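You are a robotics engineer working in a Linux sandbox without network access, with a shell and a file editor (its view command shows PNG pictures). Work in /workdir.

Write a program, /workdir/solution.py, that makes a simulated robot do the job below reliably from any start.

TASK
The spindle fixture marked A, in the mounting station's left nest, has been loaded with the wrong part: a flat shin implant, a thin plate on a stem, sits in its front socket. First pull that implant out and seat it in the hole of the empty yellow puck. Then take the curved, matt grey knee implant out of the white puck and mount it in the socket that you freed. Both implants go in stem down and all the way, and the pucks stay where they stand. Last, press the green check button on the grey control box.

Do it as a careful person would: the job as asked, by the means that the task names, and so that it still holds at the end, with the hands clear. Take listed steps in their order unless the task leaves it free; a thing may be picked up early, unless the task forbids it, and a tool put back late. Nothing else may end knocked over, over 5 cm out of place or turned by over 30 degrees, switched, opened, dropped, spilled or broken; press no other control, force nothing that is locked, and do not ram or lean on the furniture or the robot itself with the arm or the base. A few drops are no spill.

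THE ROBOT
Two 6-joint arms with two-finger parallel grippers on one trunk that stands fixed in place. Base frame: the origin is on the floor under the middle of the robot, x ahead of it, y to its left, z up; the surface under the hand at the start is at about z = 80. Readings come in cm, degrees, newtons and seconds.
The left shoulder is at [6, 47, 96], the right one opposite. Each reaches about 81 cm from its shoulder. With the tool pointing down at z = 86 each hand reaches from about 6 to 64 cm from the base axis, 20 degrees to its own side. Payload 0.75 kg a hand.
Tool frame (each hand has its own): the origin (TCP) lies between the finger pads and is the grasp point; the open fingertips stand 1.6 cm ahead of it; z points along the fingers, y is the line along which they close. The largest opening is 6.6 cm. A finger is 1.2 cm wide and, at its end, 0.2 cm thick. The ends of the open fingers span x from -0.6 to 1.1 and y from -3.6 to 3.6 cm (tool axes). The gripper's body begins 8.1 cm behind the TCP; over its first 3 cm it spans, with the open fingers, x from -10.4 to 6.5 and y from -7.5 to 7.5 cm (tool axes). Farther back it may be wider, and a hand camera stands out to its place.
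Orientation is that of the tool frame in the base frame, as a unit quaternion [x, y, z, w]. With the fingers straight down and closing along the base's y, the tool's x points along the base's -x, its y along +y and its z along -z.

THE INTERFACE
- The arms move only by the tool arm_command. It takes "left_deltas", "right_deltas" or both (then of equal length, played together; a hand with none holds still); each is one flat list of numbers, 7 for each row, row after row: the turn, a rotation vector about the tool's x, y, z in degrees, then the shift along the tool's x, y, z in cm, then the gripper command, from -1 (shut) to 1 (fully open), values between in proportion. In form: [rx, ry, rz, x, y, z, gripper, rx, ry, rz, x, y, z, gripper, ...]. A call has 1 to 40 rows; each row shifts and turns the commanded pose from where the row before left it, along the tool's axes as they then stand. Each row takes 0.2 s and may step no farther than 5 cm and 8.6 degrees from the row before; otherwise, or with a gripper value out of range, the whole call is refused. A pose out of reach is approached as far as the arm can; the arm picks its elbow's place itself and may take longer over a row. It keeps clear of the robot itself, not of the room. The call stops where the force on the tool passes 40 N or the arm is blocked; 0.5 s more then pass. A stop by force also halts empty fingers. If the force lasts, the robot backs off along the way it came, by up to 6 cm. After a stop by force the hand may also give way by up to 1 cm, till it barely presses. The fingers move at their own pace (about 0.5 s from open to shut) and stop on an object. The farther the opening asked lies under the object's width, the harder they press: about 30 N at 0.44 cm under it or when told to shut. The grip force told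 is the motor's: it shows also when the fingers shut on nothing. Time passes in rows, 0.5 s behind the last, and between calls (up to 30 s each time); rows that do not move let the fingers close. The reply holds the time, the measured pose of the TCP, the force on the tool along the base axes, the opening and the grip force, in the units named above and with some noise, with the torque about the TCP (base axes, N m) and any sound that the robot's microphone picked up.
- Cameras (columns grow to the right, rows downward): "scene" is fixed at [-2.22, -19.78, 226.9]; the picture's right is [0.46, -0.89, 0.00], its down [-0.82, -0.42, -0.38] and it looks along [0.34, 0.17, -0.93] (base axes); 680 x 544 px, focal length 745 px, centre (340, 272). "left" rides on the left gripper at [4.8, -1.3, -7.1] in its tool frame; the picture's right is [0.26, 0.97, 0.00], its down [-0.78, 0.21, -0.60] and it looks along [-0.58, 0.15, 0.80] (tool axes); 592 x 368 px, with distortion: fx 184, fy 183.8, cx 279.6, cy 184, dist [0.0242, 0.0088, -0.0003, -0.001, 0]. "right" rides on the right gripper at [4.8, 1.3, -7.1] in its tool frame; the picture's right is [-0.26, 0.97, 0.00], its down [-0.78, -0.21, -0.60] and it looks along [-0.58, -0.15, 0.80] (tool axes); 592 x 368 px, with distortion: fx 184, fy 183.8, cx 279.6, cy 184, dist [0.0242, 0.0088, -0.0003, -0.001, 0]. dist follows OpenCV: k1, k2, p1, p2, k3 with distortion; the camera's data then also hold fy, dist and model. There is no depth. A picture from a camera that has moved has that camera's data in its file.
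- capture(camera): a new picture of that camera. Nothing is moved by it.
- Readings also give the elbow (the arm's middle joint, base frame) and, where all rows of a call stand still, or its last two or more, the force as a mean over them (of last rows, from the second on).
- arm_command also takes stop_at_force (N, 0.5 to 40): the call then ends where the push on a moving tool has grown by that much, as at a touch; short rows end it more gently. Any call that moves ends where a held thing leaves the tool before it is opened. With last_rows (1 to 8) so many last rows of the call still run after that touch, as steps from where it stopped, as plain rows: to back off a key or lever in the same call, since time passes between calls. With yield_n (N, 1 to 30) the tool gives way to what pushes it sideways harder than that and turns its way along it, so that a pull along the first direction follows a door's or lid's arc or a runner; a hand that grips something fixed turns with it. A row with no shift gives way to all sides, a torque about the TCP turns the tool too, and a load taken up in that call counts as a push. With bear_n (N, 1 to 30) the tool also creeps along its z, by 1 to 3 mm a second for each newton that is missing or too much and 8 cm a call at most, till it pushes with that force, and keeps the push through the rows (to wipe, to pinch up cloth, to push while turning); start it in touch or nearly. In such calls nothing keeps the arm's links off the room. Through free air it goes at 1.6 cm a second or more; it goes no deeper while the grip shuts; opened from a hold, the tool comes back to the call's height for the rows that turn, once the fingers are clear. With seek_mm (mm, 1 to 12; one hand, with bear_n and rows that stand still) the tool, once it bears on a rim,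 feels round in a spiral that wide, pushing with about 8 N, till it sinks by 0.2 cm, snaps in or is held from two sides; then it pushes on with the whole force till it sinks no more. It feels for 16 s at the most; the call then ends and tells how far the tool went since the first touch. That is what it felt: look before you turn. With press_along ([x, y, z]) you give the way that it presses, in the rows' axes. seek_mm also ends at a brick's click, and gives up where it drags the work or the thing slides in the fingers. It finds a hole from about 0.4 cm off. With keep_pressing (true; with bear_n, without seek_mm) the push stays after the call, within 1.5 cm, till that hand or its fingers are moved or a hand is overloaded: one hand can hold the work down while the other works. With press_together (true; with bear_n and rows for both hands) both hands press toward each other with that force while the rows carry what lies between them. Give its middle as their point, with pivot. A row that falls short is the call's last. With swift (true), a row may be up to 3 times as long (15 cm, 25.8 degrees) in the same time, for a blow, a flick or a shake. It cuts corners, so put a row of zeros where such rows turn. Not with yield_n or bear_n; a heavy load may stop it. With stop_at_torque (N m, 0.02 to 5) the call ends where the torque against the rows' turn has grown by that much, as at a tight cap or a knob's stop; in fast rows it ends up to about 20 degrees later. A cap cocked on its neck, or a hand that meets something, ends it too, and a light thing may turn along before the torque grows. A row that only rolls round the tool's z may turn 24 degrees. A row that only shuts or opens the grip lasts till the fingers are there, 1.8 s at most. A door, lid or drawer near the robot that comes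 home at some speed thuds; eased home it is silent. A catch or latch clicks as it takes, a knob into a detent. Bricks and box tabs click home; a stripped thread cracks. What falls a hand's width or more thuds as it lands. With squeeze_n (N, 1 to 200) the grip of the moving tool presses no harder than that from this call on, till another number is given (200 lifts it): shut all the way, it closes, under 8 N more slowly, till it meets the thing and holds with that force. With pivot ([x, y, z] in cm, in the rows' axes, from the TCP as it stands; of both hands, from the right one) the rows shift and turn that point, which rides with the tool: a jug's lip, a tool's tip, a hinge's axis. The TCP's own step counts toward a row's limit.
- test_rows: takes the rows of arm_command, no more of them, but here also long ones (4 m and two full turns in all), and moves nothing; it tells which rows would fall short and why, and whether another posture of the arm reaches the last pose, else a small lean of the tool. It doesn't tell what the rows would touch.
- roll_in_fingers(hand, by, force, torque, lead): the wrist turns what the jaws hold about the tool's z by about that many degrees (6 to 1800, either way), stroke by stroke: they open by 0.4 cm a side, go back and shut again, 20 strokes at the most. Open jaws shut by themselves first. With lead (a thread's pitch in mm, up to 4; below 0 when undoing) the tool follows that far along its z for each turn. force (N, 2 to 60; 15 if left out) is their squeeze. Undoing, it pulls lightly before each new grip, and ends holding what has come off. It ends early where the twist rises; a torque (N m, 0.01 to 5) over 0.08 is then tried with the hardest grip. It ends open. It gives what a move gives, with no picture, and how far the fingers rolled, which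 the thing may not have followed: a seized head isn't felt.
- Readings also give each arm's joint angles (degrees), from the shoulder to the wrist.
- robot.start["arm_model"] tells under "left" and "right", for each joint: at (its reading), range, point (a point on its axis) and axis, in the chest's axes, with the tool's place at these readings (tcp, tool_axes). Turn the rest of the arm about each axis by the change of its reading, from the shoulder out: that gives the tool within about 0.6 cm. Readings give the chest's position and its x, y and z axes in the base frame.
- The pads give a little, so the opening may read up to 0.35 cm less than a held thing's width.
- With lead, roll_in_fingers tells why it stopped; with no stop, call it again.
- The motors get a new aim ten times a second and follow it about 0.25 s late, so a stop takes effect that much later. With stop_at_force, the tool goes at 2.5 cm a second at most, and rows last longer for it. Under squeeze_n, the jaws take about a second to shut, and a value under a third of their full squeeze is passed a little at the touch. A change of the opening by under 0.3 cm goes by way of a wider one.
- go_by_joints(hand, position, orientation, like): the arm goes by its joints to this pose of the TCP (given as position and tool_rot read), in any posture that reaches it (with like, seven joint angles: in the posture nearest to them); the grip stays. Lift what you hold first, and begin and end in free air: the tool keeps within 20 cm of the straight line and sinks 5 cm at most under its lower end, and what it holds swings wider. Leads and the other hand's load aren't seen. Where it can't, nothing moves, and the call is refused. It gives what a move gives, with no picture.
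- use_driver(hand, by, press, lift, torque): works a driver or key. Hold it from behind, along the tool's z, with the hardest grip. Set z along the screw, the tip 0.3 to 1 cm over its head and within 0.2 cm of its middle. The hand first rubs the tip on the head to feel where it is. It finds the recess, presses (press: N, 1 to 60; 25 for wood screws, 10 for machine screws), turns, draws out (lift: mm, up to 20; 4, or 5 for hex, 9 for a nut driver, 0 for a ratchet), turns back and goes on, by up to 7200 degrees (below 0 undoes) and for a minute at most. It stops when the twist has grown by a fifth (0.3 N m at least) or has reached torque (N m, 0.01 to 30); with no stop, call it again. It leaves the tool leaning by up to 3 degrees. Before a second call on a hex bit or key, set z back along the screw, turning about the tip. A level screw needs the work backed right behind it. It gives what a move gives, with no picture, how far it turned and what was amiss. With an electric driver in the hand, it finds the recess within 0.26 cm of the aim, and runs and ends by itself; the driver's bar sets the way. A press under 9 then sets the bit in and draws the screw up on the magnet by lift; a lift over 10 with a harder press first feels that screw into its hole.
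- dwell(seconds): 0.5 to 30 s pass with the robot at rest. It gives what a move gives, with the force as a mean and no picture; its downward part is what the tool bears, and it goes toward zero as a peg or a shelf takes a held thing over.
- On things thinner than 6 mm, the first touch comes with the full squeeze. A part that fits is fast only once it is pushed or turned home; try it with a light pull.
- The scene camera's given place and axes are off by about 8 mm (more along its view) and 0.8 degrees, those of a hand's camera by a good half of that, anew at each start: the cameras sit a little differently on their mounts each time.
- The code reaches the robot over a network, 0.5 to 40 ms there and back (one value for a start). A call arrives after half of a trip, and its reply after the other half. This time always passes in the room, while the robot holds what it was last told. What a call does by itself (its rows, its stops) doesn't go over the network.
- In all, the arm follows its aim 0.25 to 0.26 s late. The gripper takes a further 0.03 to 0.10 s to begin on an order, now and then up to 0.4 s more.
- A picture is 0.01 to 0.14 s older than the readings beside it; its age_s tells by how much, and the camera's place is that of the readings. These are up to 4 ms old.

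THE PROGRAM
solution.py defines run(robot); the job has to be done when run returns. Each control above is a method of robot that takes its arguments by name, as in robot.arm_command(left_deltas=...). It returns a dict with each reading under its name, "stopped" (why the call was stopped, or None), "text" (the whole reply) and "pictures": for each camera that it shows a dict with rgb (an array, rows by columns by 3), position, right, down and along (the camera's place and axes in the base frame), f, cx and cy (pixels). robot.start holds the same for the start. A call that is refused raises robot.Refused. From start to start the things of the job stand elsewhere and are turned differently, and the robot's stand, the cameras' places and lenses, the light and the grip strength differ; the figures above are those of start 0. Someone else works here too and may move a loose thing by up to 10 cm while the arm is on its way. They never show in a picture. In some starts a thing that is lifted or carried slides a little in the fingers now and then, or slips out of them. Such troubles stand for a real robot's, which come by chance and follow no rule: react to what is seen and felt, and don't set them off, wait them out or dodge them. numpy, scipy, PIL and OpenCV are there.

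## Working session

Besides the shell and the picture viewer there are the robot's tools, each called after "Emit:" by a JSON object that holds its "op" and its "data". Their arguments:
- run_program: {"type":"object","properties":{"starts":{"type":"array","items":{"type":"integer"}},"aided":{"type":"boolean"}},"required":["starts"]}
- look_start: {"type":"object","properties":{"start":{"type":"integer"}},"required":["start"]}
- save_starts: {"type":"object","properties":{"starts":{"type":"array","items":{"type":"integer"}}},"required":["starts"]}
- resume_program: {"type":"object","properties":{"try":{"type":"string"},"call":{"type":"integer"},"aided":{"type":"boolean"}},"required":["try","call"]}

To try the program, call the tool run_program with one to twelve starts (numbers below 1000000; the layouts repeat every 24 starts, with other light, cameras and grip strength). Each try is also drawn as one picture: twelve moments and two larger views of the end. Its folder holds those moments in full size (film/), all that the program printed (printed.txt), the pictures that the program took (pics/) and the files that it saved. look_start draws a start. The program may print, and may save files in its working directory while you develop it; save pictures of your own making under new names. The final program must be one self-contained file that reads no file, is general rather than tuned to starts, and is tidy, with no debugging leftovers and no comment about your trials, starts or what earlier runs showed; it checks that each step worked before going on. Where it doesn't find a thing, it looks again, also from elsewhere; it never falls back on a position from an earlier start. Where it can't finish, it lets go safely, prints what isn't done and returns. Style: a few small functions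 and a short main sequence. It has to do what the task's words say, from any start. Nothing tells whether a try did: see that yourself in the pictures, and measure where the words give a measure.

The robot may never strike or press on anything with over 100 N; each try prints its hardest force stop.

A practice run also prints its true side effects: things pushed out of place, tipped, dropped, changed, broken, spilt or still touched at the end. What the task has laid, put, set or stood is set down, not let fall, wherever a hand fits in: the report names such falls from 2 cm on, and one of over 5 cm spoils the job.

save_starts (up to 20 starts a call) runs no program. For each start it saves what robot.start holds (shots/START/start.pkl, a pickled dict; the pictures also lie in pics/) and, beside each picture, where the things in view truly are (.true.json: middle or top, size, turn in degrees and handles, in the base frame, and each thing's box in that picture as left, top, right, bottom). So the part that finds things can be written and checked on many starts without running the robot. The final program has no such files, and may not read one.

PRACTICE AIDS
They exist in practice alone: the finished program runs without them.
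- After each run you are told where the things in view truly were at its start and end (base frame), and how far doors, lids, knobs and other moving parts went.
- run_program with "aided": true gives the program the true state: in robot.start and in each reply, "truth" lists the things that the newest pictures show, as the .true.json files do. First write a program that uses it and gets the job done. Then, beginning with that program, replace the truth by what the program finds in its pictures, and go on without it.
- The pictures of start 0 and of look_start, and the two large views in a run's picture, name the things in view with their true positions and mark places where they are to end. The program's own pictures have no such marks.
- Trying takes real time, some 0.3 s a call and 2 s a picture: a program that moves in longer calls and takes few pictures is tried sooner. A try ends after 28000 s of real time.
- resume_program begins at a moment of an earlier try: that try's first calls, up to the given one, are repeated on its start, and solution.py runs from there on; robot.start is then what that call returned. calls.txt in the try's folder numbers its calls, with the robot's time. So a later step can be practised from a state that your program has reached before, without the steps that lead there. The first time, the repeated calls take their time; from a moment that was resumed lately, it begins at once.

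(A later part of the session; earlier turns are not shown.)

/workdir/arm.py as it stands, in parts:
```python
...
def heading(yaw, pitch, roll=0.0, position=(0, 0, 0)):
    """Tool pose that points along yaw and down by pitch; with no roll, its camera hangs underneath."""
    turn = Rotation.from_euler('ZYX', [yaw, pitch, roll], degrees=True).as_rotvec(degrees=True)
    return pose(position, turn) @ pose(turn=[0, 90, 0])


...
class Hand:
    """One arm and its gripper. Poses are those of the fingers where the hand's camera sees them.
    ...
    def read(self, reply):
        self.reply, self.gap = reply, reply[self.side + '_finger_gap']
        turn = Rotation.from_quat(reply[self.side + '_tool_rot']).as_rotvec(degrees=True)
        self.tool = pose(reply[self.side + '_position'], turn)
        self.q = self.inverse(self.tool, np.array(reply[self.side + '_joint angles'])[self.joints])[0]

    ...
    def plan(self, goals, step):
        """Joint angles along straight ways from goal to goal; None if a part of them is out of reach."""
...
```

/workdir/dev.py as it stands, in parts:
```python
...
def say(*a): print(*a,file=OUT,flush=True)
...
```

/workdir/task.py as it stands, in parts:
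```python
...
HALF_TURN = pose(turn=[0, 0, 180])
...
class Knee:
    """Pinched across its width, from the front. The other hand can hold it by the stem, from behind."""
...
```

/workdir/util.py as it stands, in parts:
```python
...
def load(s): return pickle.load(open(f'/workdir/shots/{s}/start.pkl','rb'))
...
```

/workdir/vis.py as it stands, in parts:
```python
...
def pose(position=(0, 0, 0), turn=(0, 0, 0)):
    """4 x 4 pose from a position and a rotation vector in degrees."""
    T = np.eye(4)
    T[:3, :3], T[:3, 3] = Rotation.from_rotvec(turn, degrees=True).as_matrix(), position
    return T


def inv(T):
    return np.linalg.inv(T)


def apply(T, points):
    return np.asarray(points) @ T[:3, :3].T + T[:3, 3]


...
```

```bash
cd /workdir; for s in 5 12 16 7; do echo "=== $s"; sed -n '/RELEASED/,$p' runs/050_start$s/dev.txt | cut -c1-210 | grep -v "^   test_rows" | head -70; done
```

```text
=== 5
RELEASED
darker [33.5   2.25 82.9 ] 0.17737006
FALLEN [np.float64(0.49), np.float64(0.49), np.float64(0.55)] [32.55 -0.51 82.51] 64.0
  fit 15 fallen [35.91 -0.53 80.84] [  94.5   -1.1 -152.5] 0.55
  fit 16 loose [31.31  0.95 84.23] [  82.7   -1.1 -158.6] 0.4
  fit 17 loose [31.15  1.05 80.4 ] [  85.1   -1.8 -155.2] 0.37
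approach 6 # 45 t 88.0 [32.1  1.3 92.1] [ 0.04  0.15 -0.32  0.57 -0.27 -0.55] F [-2  1  2] gap 6.59 q [  59   38   59    1   84 -122]
  fit 18 loose [31.04  0.64 85.76] [  82.7   -0.7 -158.5] 0.43
approach 3.2 # 47 t 91.2 [32.   1.3 89.8] [ 0.37  0.52 -1.37  0.08 -0.27 -0.32] F [ 3 -2  5] gap 6.59 q [  59   39   63    1   80 -122]
  fit 19 loose [31.51 -0.32 87.24] [-92.   -0.6 153. ] 0.38
approach 3.2 # 49 t 94.9 [31.7  0.6 91.2] [ 0.06 -0.12  0.03  0.02 -0.03 -0.12] F [-11  18  -2] gap 6.59 q [  60   39   59    1   83 -121]
  fit 20 loose [31.41 -0.59 86.09] [  92.6   -1.6 -150.9] 0.4
approach 1.5 # 51 t 98.3 [31.6  0.7 89.3] [ 0.02  0.01 -0.12 -0.07  0.01  0.37] F [ 2 -2  5] gap 6.59 q [  60   40   62    1   80 -121]
  fit 21 loose [30.69  0.16 84.66] [  82.3   -2.2 -155.6] 0.46
approach 0 # 53 t 101.8 [31.6  0.7 87.9] [ 0.42  0.41  1.08  2.    0.7  -1.79] F [ 2 -2  6] gap 6.59 q [  60   40   64    1   77 -121]
  fit 22 loose [31.17 -1.1  85.22] [  94.    -1.7 -147.8] 0.38
approach 0 # 55 t 105.7 [31.3  0.4 87.7] [ 0.11  0.08  0.88 -0.42 -0.11  0.22] F [ 11 -15   5] gap 6.59 q [  60   39   67    2   73 -119]
  fit 23 loose [30.37 -0.88 84.52] [  79.3   -1.4 -158.7] 0.4
approach 0 # 57 t 109.8 [31.3  0.3 87.7] [ 0.15  0.01  0.88 -0.72 -0.57  0.37] F [-5 12 16] gap 6.59 q [  60   38   67    2   72 -119]
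  fit 24 loose [30.43 -1.26 84.6 ] [  79.4   -2.6 -155.8] 0.4
approach 0 # 59 t 113.8 [31.3  0.1 87.8] [ 0.12 -0.21  0.91 -0.96 -0.72  0.61] F [-7 13 16] gap 6.59 q [  60   39   67    2   72 -118]
picked # 60 t 118.1 [30.9 -0.1 86.4]  F [ 1 -3  5] gap 0.0 q [  61   40   67    2   72 -119]
TRUTH [{'name': 'matt knee implant', 'centre': [32.5, 1.4, 83.0], 'size': [6.0, 5.7, 7.8], 'yaw': 82.0, 'tilt': 90, 'foot_top_z': [80.0, 86.0]}]
LOST the knee implant has slipped out of the fingers
spot white puck [ 44.38 -11.11  84.06] 0.93
darker [34.    3.25 82.9 ] 0.18399128
FALLEN [np.float64(0.39), np.float64(0.53), np.float64(0.5)] [33.46  1.95 81.79] 60.0
  fit 29 fallen [31.57 -0.7  79.91] [-28.3  55.4  49.5] 0.53
  fit 30 loose [35.53  2.58 82.  ] [-29.3  47.1  48.7] 0.33
  fit 31 loose [32.89  3.25 81.58] [-29.5  60.   43.8] 0.39
approach 6 # 80 t 176.1 [33.8  2.5 90.2] [-0.01  0.14 -0.13  0.36  0.28 -0.09] F [ 0 -1  4] gap 6.6 q [ 57  38  64   1  79 110]
  fit 32 loose [32.97  2.93 81.56] [-26.2  57.2  42.1] 0.34
approach 3.2 # 82 t 179.7 [33.9  2.5 87.2] [ 0.17  0.14 -0.43  0.14 -0.03  0.15] F [ 4 -4  4] gap 6.6 q [ 57  39  67   1  74 110]
  fit 33 loose [33.23  3.71 81.75] [-25.   55.4  46.3] 0.35
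approach 3.2 # 84 t 183.3 [33.9  2.3 87.7] [ 0.1  -0.06  0.1   0.22 -0.02  0.17] F [ 0  0 -8] gap 6.6 q [ 57  39  66   1  75 110]
  fit 34 loose [32.41  2.81 80.18] [-34.   63.1  48.9] 0.27
approach 1.5 # 86 t 187.1 [33.7  2.3 85.7] [-0.   -0.   -0.15  0.07  0.04  0.19] F [ 2 -4  5] gap 6.6 q [ 57  40  68   1  71 110]
  fit 35 loose [31.59  2.03 83.13] [-24.4  49.2  48.7] 0.27
approach 0 # 88 t 190.6 [33.7  2.3 84.5] [ 0.02  0.08  0.16 -0.21 -0.06  0.01] F [ 3 -3  6] gap 6.6 q [ 57  41  69   1  69 110]
picked # 89 t 194.5 [33.7  2.3 84.5]  F [-4  6  5] gap 4.1 q [ 58  41  69   1  69 110]
HAND OVER -12.0
TRUTH [{'name': 'matt knee implant', 'centre': [32.7, 2.5, 83.0], 'size': [6.0, 5.7, 7.8], 'yaw': 59.0, 'tilt': 90, 'foot_top_z': [80.0, 86.0]}]
LOST the knee implant has slipped out of the fingers
spot white puck [ 44.21 -10.77  84.68] 0.91
   !! 108 arm_command ['heard: thud, thud, thud']
darker [26.   -1.25 82.9 ] 0.0029519934
TRUTH [{'name': 'matt knee implant', 'centre': [-43.0, -50.9, 3.8], 'size': [6.0, 5.7, 7.8], 'yaw': -67.0, 'tilt': 161, 'foot_top_z': [-0.8, 8.4]}]
LOST the knee implant has slipped out of the fingers and is not to be found on the table
spot white puck [ 44.61 -10.68  84.26] 0.86
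darker [26.  47.  82.9] 0.003023742
TRUTH [{'name': 'matt knee implant', 'centre': [-43.0, -50.9, 3.8], 'size': [6.0, 5.7, 7.8], 'yaw': -67.0, 'tilt': 161, 'foot_top_z': [-0.8, 8.4]}]
LOST the knee implant has slipped out of the fingers and is not to be found on the table
UNFINISHED the knee implant has slipped out of the fingers and is not to be found on the table
=== 12
RELEASED
darker [ 52.25 -38.75  82.9 ] 0.2935871
FALLEN [np.float64(0.57), np.float64(0.4), np.float64(0.51)] [ 53.46 -39.63  83.61] 160.0
  fit 14 fallen [ 52.21 -39.92  87.13] [-15.7 159.3   3.8] 0.57
  fit 15 loose [ 53.33 -39.89  83.21] [-14.7 160.4   2.7] 0.61
  fit 16 loose [ 53.46 -39.78  83.25] [-15.1 160.2   2.9] 0.57
approach 6 # 43 t 82.8 [ 57.2 -39.2  91.1] [ 0.64  0.01  2.88  0.37 -3.96  0.16] F [22  5 20] gap 6.58 q [ 9 42 55  1 92 -3]
  fit 17 loose [ 53.44 -39.88  83.3 ] [-15.1 160.4   2.7] 0.58
approach 6 # 45 t 86.6 [ 57.1 -39.3  91.1] [ 0.62  0.04  2.85  0.24 -3.78  0.38] F [-7  0 34] gap 6.58 q [ 9 42 55  1 92 -3]
   !! 46 arm_command ['stopped in row 3 (right hand): the force on the tool passed its limit at 40 N (the readings are from after the stop); the commanded pose is now the measured one']
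  fit 18 loose [ 53.47 -39.96  83.27] [-15.2 160.3   2.5] 0.56
approach 6 # 48 t 92.4 [ 57.2 -39.3  91.1] [ 0.64  0.05  2.88  0.2  -3.63  0.26] F [-13  -2  34] gap 6.61 q [ 9 42 55  1 92 -3]
   !! 49 arm_command ['stopped in row 3 (right hand): the force on the tool passed its limit at 43 N (the readings are from after the stop); the commanded pose is now the measured one']
   !! 50 arm_command ['stopped in row 7 (right hand): the force on the tool passed its limit at 44 N (the readings are from after the stop); the commanded pose is now the measured one']
   !! 51 arm_command ['stopped in row 8 (right hand): the force on the tool passed its limit at 41 N (the readings are from after the stop); the commanded pose is now the measured one']
TRUTH [{'name': 'matt knee implant', 'centre': [52.6, -39.2, 83.8], 'size': [6.0, 5.7, 7.8], 'yaw': 101.0, 'tilt': 161, 'foot_top_z': [79.2, 88.4]}]
LOST the right arm is blocked
spot white puck [ 43.62 -15.93  84.7 ] 0.9
darker [ 52.25 -38.75  82.9 ] 0.29125193
FALLEN [np.float64(0.58), np.float64(0.43), np.float64(0.48)] [ 53.18 -39.82  84.  ] 160.0
  fit 23 fallen [ 51.91 -40.    87.52] [-13.6 159.5   1.7] 0.58
  fit 24 loose [ 53.37 -39.71  83.16] [-14.9 160.2   3.1] 0.6
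  fit 25 loose [ 53.48 -39.97  83.17] [-15.1 161.1   1.9] 0.56
approach 6 # 71 t 153.0 [ 56.7 -38.8  90.4] [ 0.11  0.51  2.32 -0.13 -2.92 -0.6 ] F [16  7 31] gap 6.54 q [10 43 55  1 93 -1]
   !! 72 arm_command ['stopped in row 4 (right hand): the force on the tool passed its limit at 40 N (the readings are from after the stop); the commanded pose is now the measured one']
   !! 73 arm_command ['stopped in row 7 (right hand): the force on the tool passed its limit at 40 N (the readings are from after the stop); the commanded pose is now the measured one']
   !! 74 arm_command ['stopped in row 8 (right hand): the force on the tool passed its limit at 40 N (the readings are from after the stop); the commanded pose is now the measured one']
TRUTH [{'name': 'matt knee implant', 'centre': [52.6, -39.2, 83.8], 'size': [6.0, 5.7, 7.8], 'yaw': 101.0, 'tilt': 161, 'foot_top_z': [79.2, 88.4]}]
LOST the right arm is blocked
spot white puck [ 43.49 -15.89  84.93] 0.9
darker [ 52.25 -38.75  82.9 ] 0.2914414
FALLEN [np.float64(0.58), np.float64(0.39), np.float64(0.48)] [ 53.17 -39.8   83.88] 160.0
  fit 30 fallen [ 51.93 -40.01  87.41] [-13.8 159.9   2.4] 0.58
  fit 31 loose [ 53.38 -39.62  83.2 ] [-14.7 160.2   3.5] 0.63
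  fit 32 loose [ 53.33 -39.93  83.24] [-15.  160.4   2.4] 0.56
approach 6 # 94 t 208.5 [ 56.7 -39.1  90.4] [ 0.27  0.28  2.26 -0.52 -2.37 -0.2 ] F [10  3 15] gap 6.61 q [ 9 42 55  1 93 -2]
  fit 33 loose [ 53.36 -39.94  83.2 ] [-14.7 161.2   2. ] 0.57
approach 6 # 96 t 212.6 [ 56.6 -39.1  90.3] [ 0.1   0.21  2.22 -0.32 -2.86 -0.09] F [-13   1  28] gap 6.55 q [ 9 42 55  1 93 -2]
   !! 97 arm_command ['stopped in row 4 (right hand): the force on the tool passed its limit at 40 N (the readings are from after the stop); the commanded pose is now the measured one']
   !! 98 arm_command ['stopped in row 6 (right hand): the force on the tool passed its limit at 40 N (the readings are from after the stop); the commanded pose is now the measured one']
   !! 99 arm_command ['stopped in row 8 (right hand): the force on the tool passed its limit at 40 N (the readings are from after the stop); the commanded pose is now the measured one']
TRUTH [{'name': 'matt knee implant', 'centre': [52.6, -39.2, 83.8], 'size': [6.0, 5.7, 7.8], 'yaw': 101.0, 'tilt': 161, 'foot_top_z': [79.2, 88.4]}]
LOST the right arm is blocked
spot white puck [ 42.22 -44.54  84.56] 0.85
darker [ 52.5  -38.75  82.9 ] 0.2913315
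FALLEN [np.float64(0.57), np.float64(0.39), np.float64(0.43)] [ 54.28 -39.73  83.96] 158.0
  fit 38 fallen [ 52.9  -39.97  87.44] [-15.1 157.5   2.5] 0.57
  fit 39 loose [ 53.39 -39.94  83.19] [-14.8 160.2   2.6] 0.62
  fit 40 loose [ 53.4  -40.02  83.25] [-14.7 160.4   2.1] 0.57
approach 6 # 119 t 272.1 [ 57.  -39.2  91.1] [ 0.5   0.2   2.87 -0.33 -3.51  0.29] F [19  5 20] gap 6.58 q [ 9 42 55  1 92 -3]
  fit 41 loose [ 53.36 -40.04  83.26] [-14.8 160.4   2.2] 0.59
approach 6 # 121 t 276.4 [ 57.  -39.3  91.1] [ 0.52  0.19  2.88 -0.02 -3.43  0.18] F [-7  1 26] gap 6.59 q [ 9 42 55  1 92 -3]
  fit 42 loose [ 53.43 -40.17  83.22] [-14.6 160.4   1.8] 0.58
approach 6 # 123 t 280.4 [ 57.  -39.4  91.1] [ 0.51  0.2   2.91  0.21 -3.59  0.29] F [-4  3 37] gap 6.59 q [ 9 42 55  1 92 -3]
   !! 124 arm_command ['stopped in row 3 (right hand): the force on the tool passed its limit at 41 N (the readings are from after the stop); the commanded pose is now the measured one']
   !! 125 arm_command ['stopped in row 7 (right hand): the force on the tool passed its limit at 41 N (the readings are from after the stop); the commanded pose is now the measured one']
   !! 126 arm_command ['stopped in row 6 (right hand): the force on the tool passed its limit at 40 N (the readings are from after the stop); the commanded pose is now the measured one']
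TRUTH [{'name': 'matt knee implant', 'centre': [52.6, -39.2, 83.8], 'size': [6.0, 5.7, 7.8], 'yaw': 101.0, 'tilt': 161, 'foot_top_z': [79.2, 88.4]}]
LOST the right arm is blocked
UNFINISHED the right arm is blocked
=== 16
RELEASED
darker [ 37.75 -17.25  82.9 ] 0.25649658
FALLEN [np.float64(0.63), np.float64(0.4), np.float64(0.48)] [ 39.26 -18.11  83.56] 148.0
  fit 15 fallen [ 37.31 -18.42  86.75] [-13.3 147.7   3. ] 0.63
  fit 16 loose [ 39.05 -18.07  83.27] [-13.8 148.7   4.3] 0.61
  fit 17 loose [ 39.34 -18.06  83.26] [-13.6 148.7   3.8] 0.56
approach 6 # 45 t 84.2 [ 41.4 -17.9  88.8] [ 0.04 -0.22  0.06  0.21 -0.71 -0.01] F [1 2 7] gap 6.61 q [40 25 89  0 67 28]
  fit 18 loose [ 39.3  -18.08  83.37] [-13.5 146.3   4. ] 0.5
approach 3.2 # 47 t 88.0 [ 41.5 -17.8  85.8] [ 0.25 -0.11 -0.34 -0.8   2.22  0.01] F [-3 -2  4] gap 6.61 q [40 28 90  0 64 28]
  fit 19 loose [ 39.4  -18.1   83.16] [-13.4 148.3   3.8] 0.52
approach 3.2 # 49 t 91.7 [ 41.3 -17.9  86. ] [-0.13 -0.15  0.15  0.14 -1.49  0.25] F [15 12 -4] gap 6.61 q [40 26 92 -1 62 28]
  fit 20 loose [ 39.53 -18.04  83.21] [-13.  147.7   3.9] 0.47
approach 1.5 # 51 t 95.9 [ 41.7 -17.6  84.3] [ 0.08  0.07  0.08 -0.2  -0.31  0.1 ] F [-9 -7  3] gap 6.61 q [40 29 91  0 61 28]
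  fit 21 loose [ 39.57 -17.97  83.19] [-14.  147.4   4.7] 0.46
approach 0 # 53 t 100.0 [ 41.7 -17.6  83.2] [ 0.03  0.    0.45 -0.13 -0.21 -0.65] F [-1  1 10] gap 6.57 q [40 30 92  0 59 28]
  fit 22 loose [ 39.64 -17.93  83.18] [-13.9 147.3   4.7] 0.45
approach 0 # 55 t 104.4 [ 41.7 -17.4  82.9] [-0.01  0.15  0.19  0.34 -0.22 -0.07] F [ 1  4 10] gap 6.57 q [40 30 92  1 58 27]
picked # 56 t 109.0 [ 41.8 -17.4  82.8]  F [ 2  4 10] gap 5.97 q [40 30 92  1 58 27]
REGRIP 80.00000000000001
  fit 26 loose [ 36.28  -0.72 106.16] [-32.6  34.5  85.7] 0.79
  fit 27 loose [ 36.25  -0.85 106.02] [-39.   38.3  82.8] 0.79
approach 6 # 69 t 139.1 [ 36.1   2.9 100.6] [-0.25  0.77  0.35  7.11  1.81  0.08] F [ -2   3 -10] gap 6.63 q [  41   38  108  137   93 -154]
  fit 28 loose [ 36.22  -0.93 106.71] [-32.8  32.4  85.2] 0.78
approach 3.2 # 71 t 143.7 [ 36.3  -0.2 101.8] [ 0.02 -0.46 -0.86 -7.88 -0.41 -0.38] F [-9 10  7] gap 6.63 q [  45   43   99  143   95 -155]
  fit 29 loose [ 36.2   -0.83 106.59] [-32.6  32.7  85.1] 0.8
approach 3.2 # 73 t 148.5 [ 36.2   0.2 102.3] [-0.01 -0.16 -0.29  0.39 -0.02  0.15] F [  9  -9 -10] gap 6.63 q [  44   37  104  139   87 -153]
  fit 30 loose [ 36.21  -0.86 106.67] [-32.4  33.1  85.4] 0.79
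approach 3.2 # 75 t 152.1 [ 36.1   0.4 102.4] [-0.05  0.02 -0.24  0.4  -0.42 -0.68] F [ 4 -6 -8] gap 6.63 q [  43   37  104  138   88 -152]
  fit 31 loose [ 36.12  -0.86 106.72] [-32.9  32.9  85. ] 0.85
approach 1.5 # 77 t 156.6 [ 36.1  -1.2 103.5] [-0.05 -0.03  0.06  0.35 -0.22 -0.09] F [-2  4 -7] gap 6.63 q [  45   36  101  140   85 -152]
  fit 32 loose [ 36.16  -0.87 106.79] [-32.6  32.4  84.7] 0.78
approach 0 # 79 t 160.5 [ 36.2  -2.5 104.3] [ 0.03 -0.02  0.08 -0.77  0.53  0.3 ] F [-10  12   5] gap 6.63 q [  46   37   98  141   83 -151]
stem gripped # 80 t 164.6 [ 36.2  -2.6 104.2]  F [-4  4  3] gap 1.1 q [  46   37   98  141   83 -151]
  fit 33 loose [ 37.17  -1.51 106.76] [-33.4  32.6  84. ] 0.79
approach 6 # 84 t 174.7 [ 37.4  -3.5 113.9] [ 0.4   1.63 -0.18  5.62  0.29  0.95] F [-15 -16 -14] gap 6.58 q [ 46  21  52  23  84 -44]
  fit 34 loose [ 37.14  -1.4  106.64] [-31.5  31.7  84.1] 0.7
approach 6 # 86 t 178.1 [ 36.8  -5.  114. ] [-0.2   0.26  0.14 -1.88 -0.15  0.72] F [-10 -11  -8] gap 6.58 q [ 47  21  50  18  90 -41]
  fit 35 loose [ 37.17  -1.44 106.56] [-32.6  32.4  85.6] 0.65
approach 3.2 # 88 t 182.2 [ 36.9  -3.9 111. ] [-0.24 -0.02 -0.29  0.4  -0.22 -1.28] F [16 16 10] gap 6.58 q [ 48  20  57  19  83 -43]
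  fit 36 loose [ 37.13  -1.48 106.53] [-30.7  30.4  87.5] 0.73
approach 3.2 # 90 t 186.1 [ 37.   -3.8 111.4] [-0.17  0.28  0.25 -2.56 -0.44 -1.48] F [-14 -14 -11] gap 6.58 q [ 47  22  54  20  85 -43]
  fit 37 loose [ 37.17  -1.47 106.42] [-31.4  31.5  86. ] 0.69
approach 3.2 # 92 t 190.2 [ 37.1  -4.1 111.1] [-0.03 -0.09 -0.03  0.88 -0.01  1.29] F [17 18 10] gap 6.58 q [ 46  20  58  22  83 -47]
  fit 38 loose [ 37.13  -1.69 106.4 ] [-26.5  27.3  88.2] 0.69
approach 1.5 # 94 t 194.1 [ 37.2  -3.3 109.7] [ 0.02  0.41  0.27 -5.65 -0.73 -0.89] F [3 1 6] gap 6.58 q [ 47  21  59  21  80 -45]
  fit 39 loose [ 37.14  -1.49 106.3 ] [-28.4  28.5  87.8] 0.71
approach 1.5 # 96 t 198.3 [ 37.2  -3.7 109.4] [ 0.01 -0.32  0.01  1.56  0.28 -0.2 ] F [16 17  8] gap 6.58 q [ 45  18  66  27  74 -50]
  fit 40 loose [ 37.15  -1.48 106.32] [-28.9  29.5  87.7] 0.69
approach 1.5 # 98 t 202.6 [ 37.2  -3.4 109.5] [ 0.01 -0.12  0.06  1.29 -0.33 -0.  ] F [-14 -14  -9] gap 6.58 q [ 46  19  64  25  76 -49]
  fit 41 loose [ 37.14  -1.49 106.22] [-27.9  29.4  88.1] 0.69
approach 0 # 100 t 206.8 [ 37.3  -2.5 108.2] [ 0.06 -0.02  0.12 -0.65 -0.48  0.05] F [-13 -15  -6] gap 6.58 q [ 47  21  63  25  76 -49]
TRUTH [{'name': 'matt knee implant', 'centre': [38.1, -17.9, 83.7], 'size': [6.0, 5.7, 7.8], 'yaw': 100.0, 'tilt': 149, 'foot_top_z': [78.9, 88.5]}]
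RECOVERED TurnedKnee
recovered # 108 t 228.0 [ 29.8 -46.4 116.5]  F [-10   0 -16] gap 5.66 q [  0 -21  91   2 110  -2]
RELEASED
darker [ 48.75 -35.    82.9 ] 0.30267018
FALLEN [np.float64(0.6), np.float64(0.41), np.float64(0.53)] [ 50.36 -35.71  83.6 ] 161.0
  fit 46 fallen [ 49.31 -36.36  87.14] [-41.6 156.    7.8] 0.6
  fit 47 loose [ 50.1  -35.78  83.41] [-40.7 157.1   6.8] 0.64
  fit 48 loose [ 50.09 -35.59  83.31] [-41.4 156.8   7.9] 0.6
approach 6 # 131 t 278.0 [ 52.7 -34.   87.8] [-0.19  0.06 -0.39 -0.37  0.57 -0.05] F [24  7 -2] gap 6.58 q [ 16  40  66  -2  89 -15]
  fit 49 loose [ 49.98 -35.59  83.36] [-41.6 157.3   8.3] 0.54
approach 3.2 # 133 t 282.8 [ 52.3 -34.1  86.2] [ 0.02  0.22  0.69 -0.35 -0.44 -0.69] F [ 9  5 18] gap 6.54 q [ 16  39  69  -2  85 -14]
  fit 50 loose [ 49.95 -35.68  83.35] [-41.3 157.5   7.9] 0.55
approach 3.2 # 135 t 286.4 [ 52.3 -34.2  86.2] [-0.    0.24  0.68 -0.41 -0.57 -0.8 ] F [-6  2 17] gap 6.53 q [ 16  39  69  -2  84 -14]
  fit 51 loose [ 49.98 -35.66  83.35] [-41.3 157.5   7.8] 0.54
approach 3.2 # 137 t 290.2 [ 52.3 -34.2  86.2] [ 0.01  0.23  0.67 -0.16 -0.65 -0.86] F [-6  4 22] gap 6.49 q [ 16  39  70  -2  84 -14]
  fit 52 loose [ 50.07 -35.68  83.32] [-41.1 157.7   7.2] 0.55
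approach 3.2 # 139 t 293.7 [ 52.4 -34.2  86.1] [-0.01  0.23  0.7   0.25 -0.86 -0.47] F [-11   3  23] gap 6.48 q [ 16  39  69  -2  84 -14]
   !! 140 arm_command ['stopped in row 3 (right hand): the force on the tool passed its limit at 47 N (the readings are from after the stop); the commanded pose is now the measured one']
=== 7
RELEASED
darker [54.5 20.  82.9] 0.1534842
FALLEN [np.float64(0.48), np.float64(0.41), np.float64(0.42)] [55.77 20.88 82.46] 154.0
  fit 15 fallen [54.1  20.85 85.82] [ -3.7 153.5  -0.3] 0.48
TRUTH [{'name': 'matt knee implant', 'centre': [53.9, 21.5, 83.0], 'size': [6.0, 5.7, 7.8], 'yaw': -60.0, 'tilt': 90, 'foot_top_z': [80.0, 86.0]}]
LOST a place is out of the left hand's reach
spot white puck [ 44.33 -11.38  84.34] 0.88
darker [54.5  20.25 82.9 ] 0.1535595
FALLEN [np.float64(0.44), np.float64(0.46), np.float64(0.45)] [53.49 22.04 83.36] 70.0
  fit 20 fallen [53.67 25.56 82.08] [ 56.7  52.2 -78.6] 0.46
  fit 21 loose [53.86 21.18 84.14] [ 53.7  54.9 -74.3] 0.48
  fit 22 loose [54.16 21.17 82.71] [ 56.3  65.1 -70.6] 0.49
approach 6 # 61 t 127.2 [53.8 19.7 92. ] [-0.92  1.16  1.49 -8.01 -3.67 -3.41] F [-6  4  4] gap 6.59 q [ 34  52  35 -11 100 -53]
TRUTH [{'name': 'matt knee implant', 'centre': [53.9, 21.5, 83.0], 'size': [6.0, 5.7, 7.8], 'yaw': -60.0, 'tilt': 90, 'foot_top_z': [80.0, 86.0]}]
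LOST a place is out of the left hand's reach
spot white puck [ 44.67 -10.87  84.64] 0.89
darker [54.5  20.25 82.9 ] 0.15333581
FALLEN [np.float64(0.4), np.float64(0.43), np.float64(0.44)] [56.81 22.81 81.88] 69.0
  fit 27 fallen [60.31 22.91 80.53] [-101.5   -3.3  148.2] 0.44
  fit 28 loose [56.55 22.52 81.22] [ 101.2    6.2 -142.4] 0.49
  fit 29 loose [56.56 22.77 82.46] [-108.7  -13.1  141.8] 0.5
approach 6 # 81 t 185.3 [55.  22.3 89.4] [ 0.45  0.64 -0.94 -7.12  3.68  1.81] F [ 3 -2  6] gap 6.59 q [  30   36   70   -9   64 -139]
  fit 30 loose [56.72 22.2  80.66] [-112.5  -16.   136.4] 0.4
approach 6 # 83 t 189.4 [54.6 21.7 90. ] [ 0.03  0.07 -0.32  0.21  0.   -0.02] F [ 1  1 -8] gap 6.59 q [  33   36   69  -18   66 -136]
  fit 31 loose [56.6  22.71 82.53] [-103.7  -15.6  142.2] 0.44
approach 3.2 # 85 t 193.0 [55.2 21.9 88. ] [-0.49  0.2   0.26 -3.03 -3.11  0.75] F [-6  1  8] gap 6.58 q [  33   38   70  -17   63 -135]
  fit 32 loose [56.5 22.7 82.1] [-108.3  -15.4  138.2] 0.45
approach 3.2 # 87 t 196.8 [55.6 21.7 87.7] [ 0.46  0.03  0.4  -0.49  3.93  1.06] F [-18  13  -1] gap 6.59 q [  33   42   63  -17   70 -138]
  fit 33 loose [56.4  22.94 81.97] [-126.   -11.8  125.2] 0.48
approach 3.2 # 89 t 200.4 [55.4 21.9 87.2] [ 1.56 -0.33  0.52  2.38 13.95  1.48] F [ 21 -14   0] gap 6.59 q [  34   39   70  -21   63 -134]
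  fit 34 loose [56.13 23.46 81.11] [-139.    -9.1  114. ] 0.42
approach 3.2 # 91 t 204.6 [53.8 22.4 86.5] [ 1.1  -0.51  1.22  3.03 11.41  0.79] F [ 15 -11  -5] gap 6.59 q [  36   31   89  -38   44 -115]
  fit 35 loose [54.97 23.88 82.75] [-89.1  -9.9 155.1] 0.42
approach 1.5 # 93 t 209.3 [54.1 22.8 84.5] [ -1.17  -0.75  -1.96  -0.48 -41.83  -1.38] F [ 3 -3  6] gap 6.59 q [ 37  31 100 -66  32 -85]
  fit 36 loose [54.28 24.57 84.48] [  84.9   11.6 -157.2] 0.34
approach 1.5 # 95 t 215.5 [55.1 23.5 86.2] [-0.14  0.01 -0.21  0.86  0.3   0.61] F [-24  13  -1] gap 6.59 q [  28   46   56   -7   80 -146]
  fit 37 loose [54.33 24.6  84.45] [  81.6   10.2 -157.7] 0.36
approach 1.5 # 97 t 219.6 [55.1 23.6 86. ] [-0.14  0.09 -0.45  0.53  0.4   0.08] F [ 25 -15  -2] gap 6.59 q [  28   46   56   -6   79 -147]
  fit 38 loose [54.47 24.72 84.76] [  84.8   12.9 -154.6] 0.36
approach 1.5 # 99 t 223.3 [55.4 23.5 86.5] [ 0.2  -0.04  0.02 -0.12 -0.09  0.15] F [-5  2 -7] gap 6.59 q [  28   46   56   -6   79 -147]
  fit 39 loose [54.29 24.16 83.86] [  84.7    9.8 -157.9] 0.31
approach 0 # 101 t 227.6 [55.2 23.6 85.2] [-0.02 -0.04  0.26 -0.36  0.03 -0.05] F [ 7 -6  6] gap 6.59 q [  27   46   58   -6   77 -147]
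  fit 40 loose [53.97 25.01 83.63] [-97.8  -3.  150.6] 0.34
approach 0 # 103 t 231.0 [55.2 23.6 85.2] [-0.02 -0.06  0.19 -0.22 -0.09  0.05] F [ 6 -3  6] gap 6.59 q [  28   46   58   -6   77 -147]
picked # 104 t 235.6 [55.2 23.7 84.9]  F [ 4 -1  5] gap 0.01 q [  28   47   58   -6   77 -147]
TRUTH [{'name': 'matt knee implant', 'centre': [53.9, 21.5, 83.0], 'size': [6.0, 5.7, 7.8], 'yaw': -60.0, 'tilt': 90, 'foot_top_z': [80.0, 86.0]}]
LOST the knee implant has slipped out of the fingers
spot white puck [ 44.44 -11.44  84.16] 0.88
darker [50.25 23.75 82.9 ] 0.13278453
FALLEN [np.float64(0.37), np.float64(0.4), np.float64(0.49)] [54.5  23.14 81.42] 74.0
  fit 45 fallen [56.99 20.55 80.36] [-83.3  36.1 111.8] 0.49
  fit 46 loose [54.04 24.38 80.48] [-98.   41.9 105.2] 0.43
  fit 47 loose [53.53 22.83 80.76] [-92.   34.8 105.6] 0.43
approach 6 # 124 t 295.4 [51.1 27.2 87.6] [-0.09  2.6  -0.81 -7.5   0.41  0.52] F [16 -6 -3] gap 6.6 q [ 18  21 103  25  33 138]
  fit 48 loose [53.57 22.61 83.2 ] [-85.   40.3 113.9] 0.48
approach 6 # 126 t 299.6 [51.3 24.8 88.6] [ -1.2    0.2   -2.53   1.22 -10.04   0.16] F [-15   8   0] gap 6.6 q [ 24  22  98   8  36 155]
  fit 49 loose [53.98 22.92 83.07] [-83.9  32.5 109.3] 0.45
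approach 6 # 128 t 303.6 [52.5 24.4 91.1] [ 0.11  0.45  0.09 -6.4   4.06  1.52] F [-17   6  -2] gap 6.6 q [ 22  26  84  13  55 154]
  fit 50 loose [53.07 22.9  80.63] [-91.8  39.7 107.7] 0.45
approach 3.2 # 130 t 307.4 [53.  23.6 88.3] [ 1.16 -0.66  2.59  8.37  2.63 -0.87] F [ 3 -1  6] gap 6.6 q [ 25  29  85   4  50 159]
  fit 51 loose [54.16 23.7  80.25] [-92.6  41.8 108.6] 0.44
approach 3.2 # 132 t 311.8 [52.5 24.  87.6] [-0.48 -1.22  2.24  0.47 -2.79  0.77] F [17 -9  7] gap 6.58 q [ 22  25  96  17  36 149]
  fit 52 loose [54.78 23.92 81.57] [-99.   50.5 104.7] 0.46
approach 3.2 # 134 t 315.8 [53.6 24.8 87.5] [ 0.1  -1.41  1.19  7.17  0.46  2.06] F [-15   5  21] gap 6.61 q [ 20  26  94  21  37 145]
  fit 53 loose [52.94 24.57 80.4 ] [-94.3  37.1 104.7] 0.37
approach 3.2 # 136 t 320.1 [54.  25.6 87.2] [ 0.56 -0.58  0.85 -1.48 -0.62  1.49] F [ 9 -6 21] gap 6.61 q [ 16  26  97  39  35 127]
  fit 54 loose [53.26 24.59 80.86] [-92.7  46.7 105.2] 0.41
approach 1.5 # 138 t 324.4 [55.  25.9 87.1] [ 2.4   0.12  2.79 -6.98 -3.7   3.3 ] F [-14   9  30] gap 6.6 q [ 15  27  96  40  35 125]
   !! 139 arm_command ['stopped in row 4 (left hand): the force on the tool passed its limit at 48 N (the readings are from after the stop); the commanded pose is now the measured one']
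   !! 140 arm_command ['stopped in row 9 (left hand): the force on the tool passed its limit at 54 N (the readings are from after the stop); the commanded pose is now the measured one']
```

```bash
cd /workdir; cat > t45.py <<'EOF'
from util import *
import pickle, time
src=''.join(open(f).read() for f in ('vis.py','models.py','arm.py'))+'\ndef say(*a): print(*a)\nCTRL=[]\n'+open('task.py').read()
exec(src)
np.set_printoptions(suppress=True,precision=2,linewidth=200)
class R: start=load(0)
H={s:Hand(R,s) for s in ('right','left')}
print(H['right'].limits)
def room(h,*goals):
    path=h.plan(goals,6)
    if path is None: return -1,None
    return min(np.min(path[-1]-h.limits[0]),np.min(h.limits[1]-path[-1]),np.min(np.array(path)[:,4])),path[-1]
def meet(g,t,held,P=(38,0,106)):
    if held[2,0]>0: held=held@HALF_TURN
    along,facing=held[2,:3],Knee.grasp[:3,2]
    lv=Rotation.align_vectors([[0,g.inward,0],[1,0,0]],[along-facing,along+facing])[0].as_rotvec(degrees=True)
    res=[]
    for tilt in range(-90,91,20):
        T=pose(P,[0,tilt,0])@pose(turn=lv)@pose([0,0,-4.9])
        a,qa=room(g,T@inv(held)); b,qb=room(t,T@Knee.grasp@pose([0,0,-10]),T@Knee.grasp)
        res.append((min(a,b),tilt,qa,qb))
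    best=max(res,key=lambda r:r[0])
    print(g.side,'angle',np.degrees(np.arccos(along@facing)).round(),[int(r[0]) for r in res],best[1],*[None if q is None else q.round().astype(int) for q in best[2:]])
rng=np.random.default_rng(0)
for i in range(24):
    rest=[[0,-155,0],[0,-155,0],[90,0,0],[-90,0,0]][i%4]
    p=np.array([rng.uniform(35,53),rng.uniform(-40,30),82.9]); T=pose(p,[0,0,rng.uniform(0,360)])@pose(turn=rest)@pose([0,0,-4.9])
    g=H['right' if p[1]<0 else 'left']; t=H['left' if p[1]<0 else 'right']
    az=np.degrees(np.arctan2(*(p-g.shoulder)[1::-1]))
    s=heading(az,60)[:3,:3].T@T[:3,2]
    G=heading(az,60,np.degrees(np.arctan(s[1]/s[0])),apply(T,[0,0,1.1]))@pose([-0.4,0,-0.6])
    assert abs(G[:3,1]@T[:3,2])<1e-6
    print(i,rest,p.round(),room(g,G@pose([0,0,-10]),G)[0],end=' ')
    meet(g,t,inv(G)@T)
for sw in (0,20,50,85,-15):
    grasp=Knee.pinch@pose(turn=[0,-sw,0])@inv(Knee.pinch)@Knee.grasp
    print(sw,end=' '); meet(H['right'],H['left'],inv(grasp))
meet(H['left'],H['right'],inv(Knee.grasp))
EOF
time python t45.py
```

```text
[[-175. -104.    2. -175. -105. -175.]
 [ 175.   70.  178.  175.  126.  175.]]
0 [0, -155, 0] [ 46. -21.  83.] 23.314577143891203 right angle 162.0 [7, 24, 43, 41, 42, 45, -1, -1, 2, 28] 10 [ 45  12 117 129  50 103] [ 42  15 110 123  49 -66]
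1 [0, -155, 0] [35. 17. 83.] 18.115017107489 left angle 163.0 [12, 29, 44, 42, 42, 46, -46, -1, 7, 33] 10 [ 45  12 116 128  50 109] [ 42  15 110 123  50 -61]
2 [90, 0, 0] [46. 11. 83.] 26.83433394063176 left angle 96.0 [-1, -1, -1, -1, -1, -1, -1, 8, 1, -1] 50 [ 55  10 103  28   8 166] [ 54   6 100  20  16 -10]
3 [-90, 0, 0] [52. 17. 83.] 26.676823588263204 left angle 107.0 [-1, -1, -1, -1, -1, -1, -8, 10, 21, 5] 70 [ 50  10 100  53  27 153] [ 47   9  93  46  34 -17]
4 [0, -155, 0] [ 50. -38.  83.] 19.031607495327975 right angle 120.0 [-1, 5, 15, 7, 4, 6, 16, 17, -1, 16] 50 [ 50   2 111  88  18 141] [ 49   7 104  81  20  14]
5 [0, -155, 0] [38. 20. 83.] 16.046072946192556 left angle 114.0 [-1, -1, -1, -1, -1, -25, 11, 17, 33, 42] 90 [38 15 83 55 54 12] [ 42  15  85  55  50 132]
6 [90, 0, 0] [ 40. -10.  83.] 21.088095951932516 right angle 106.0 [-1, -1, -1, -1, -1, -1, -7, 9, 20, 4] 70 [ 50  10 100  51  27 155] [ 47   9  93  44  34 -16]
7 [-90, 0, 0] [37.  7. 83.] 15.159198661636783 left angle 107.0 [-1, -1, -99, -82, -57, -29, -13, 11, 30, 48] 90 [44 11 90 50 49  6] [43 15 83 49 52 47]
8 [0, -155, 0] [ 46. -13.  83.] 27.66535665157202 right angle 151.0 [-1, 5, 23, 34, 33, 37, 39, -38, -1, 12] 30 [ 46   9 117 127  40 104] [ 44  11 110 120  40 -56]
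9 [0, -155, 0] [53.  8. 83.] 31.72711392669892 left angle 130.0 [-1, -1, -1, -1, -43, 8, 17, 25, 35, 43] 90 [ 37  16  86  67  52 -13] [ 40  14  91  70  47 132]
10 [90, 0, 0] [ 47. -13.  83.] 21.50488956476771 right angle 119.0 [-1, -1, -1, -1, -55, -35, 8, 17, 28, 43] 90 [ 45  11  96  63  43 -13] [41 14 88 60 48  4]
11 [-90, 0, 0] [48. -3. 83.] 22.310534319248383 right angle 92.0 [-1, -1, -1, -1, -1, -1, 4, 18, 38, 44] 90 [42 25 70 39 57 52] [  44   18   75   38   57 -118]
12 [0, -155, 0] [44. 22. 83.] 20.684808932603385 left angle 164.0 [19, 37, 44, 43, 43, 47, -46, -1, 16, 38] 10 [ 44  12 116 127  50 119] [ 41  15 109 122  50 -53]
13 [0, -155, 0] [41.  0. 83.] 31.99117186756735 left angle 114.0 [30, -1, -1, -1, -1, -1, 6, 17, 33, 49] 90 [ 39  13  85  55  53 -21] [ 42  15  86  55  50 112]
14 [90, 0, 0] [ 46. -16.  83.] 14.474078279666788 right angle 106.0 [28, 16, 4, -1, -1, -1, 4, -1, 10, -1] -90 [ 44  36 106 145  98 -49] [ 43  40  99 144  96 -87]
15 [-90, 0, 0] [ 51. -24.  83.] 17.34563826077592 right angle 120.0 [-1, -1, -1, -76, -55, -35, 9, 18, 29, 43] 90 [ 44  11  96  64  44 -11] [41 14 89 61 48  9]
16 [0, -155, 0] [37. 18. 83.] 17.905252422304265 left angle 155.0 [45, 40, -1, -1, -1, 10, 26, 36, 44, 50] 90 [ 36  17  92  89  52 -54] [ 39  15  99  94  50 109]
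17 [0, -155, 0] [39. 21. 83.] 17.63528521918764 left angle 143.0 [-1, -1, 17, 27, 26, 30, 33, 32, -1, 11] 30 [ 48   7 118 131  35  93] [ 46  10 111 123  34 -59]
18 [90, 0, 0] [ 41. -29.  83.] 6.389888902253209 right angle 117.0 [32, 21, 11, 5, 1, 5, 13, 12, 3, -1] -90 [ 44  32 108 142  91 -50] [ 42  36 102 140  90 -73]
19 [-90, 0, 0] [ 49. -24.  83.] 16.366764645213046 right angle 119.0 [33, 22, 13, 7, 4, 9, 16, 10, -1, 11] -90 [ 45  31 107 142  88 -41] [ 41  35 102 140  89 -54]
20 [0, -155, 0] [ 42. -26.  83.] 18.05999976702668 right angle 165.0 [42, 46, 44, 43, -1, -48, -1, 19, 36, 44] -70 [ 40  23 112 128  67  61] [  39   21  107  124   64 -114]
21 [0, -155, 0] [ 45. -19.  83.] 20.554066103600906 right angle 112.0 [-1, -1, -1, -1, -1, -26, 9, 16, 33, 50] 90 [39 14 83 53 54 13] [ 42  15  84  53  50 122]
22 [90, 0, 0] [39. 26. 83.] 7.367944723969586 left angle 120.0 [-1, -1, -1, -76, -55, -35, 9, 18, 29, 43] 90 [ 44  11  96  64  44 -12] [41 14 89 61 48  8]
23 [-90, 0, 0] [37.  4. 83.] 23.826222374928488 left angle 110.0 [-1, -1, -1, -1, -1, -1, 8, 11, 25, 7] 70 [ 50  10 101  57  27 149] [ 47   9  94  49  34 -18]
0 right angle 140.0 [41, 35, 29, 26, -1, -45, -1, 19, 32, 43] 90 [ 39  14  96  81  47 -99] [ 39  14  96  81  47 -99]
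20 right angle 160.0 [45, 46, 44, 43, 45, -47, -1, 9, 33, 41] -70 [ 40  23 108 128  66  57] [ 39  22 108 127  65  59]
50 right angle 170.0 [38, 43, 45, 48, 50, 50, 50, 50, 50, 50] 30 [ 39  20 103 115  53 -10] [ 40  16 107 115  52 -10]
85 right angle 135.0 [28, 32, 25, 21, 21, 29, 27, 28, 35, 44] 90 [41 18 94 79 45 81] [40 14 93 75 47 86]
-15 right angle 125.0 [36, 27, 18, 12, -1, -1, -1, 17, 32, 45] 90 [ 40  14  92  67  47 -87] [ 41  14  91  66  47 -85]
left angle 140.0 [41, 35, 29, 26, -1, -45, -1, 19, 32, 43] 90 [ 39  14  96  81  47 -99] [ 39  14  96  81  47 -99]
real	0m15.209s
user	0m15.187s
sys	0m0.072s
```

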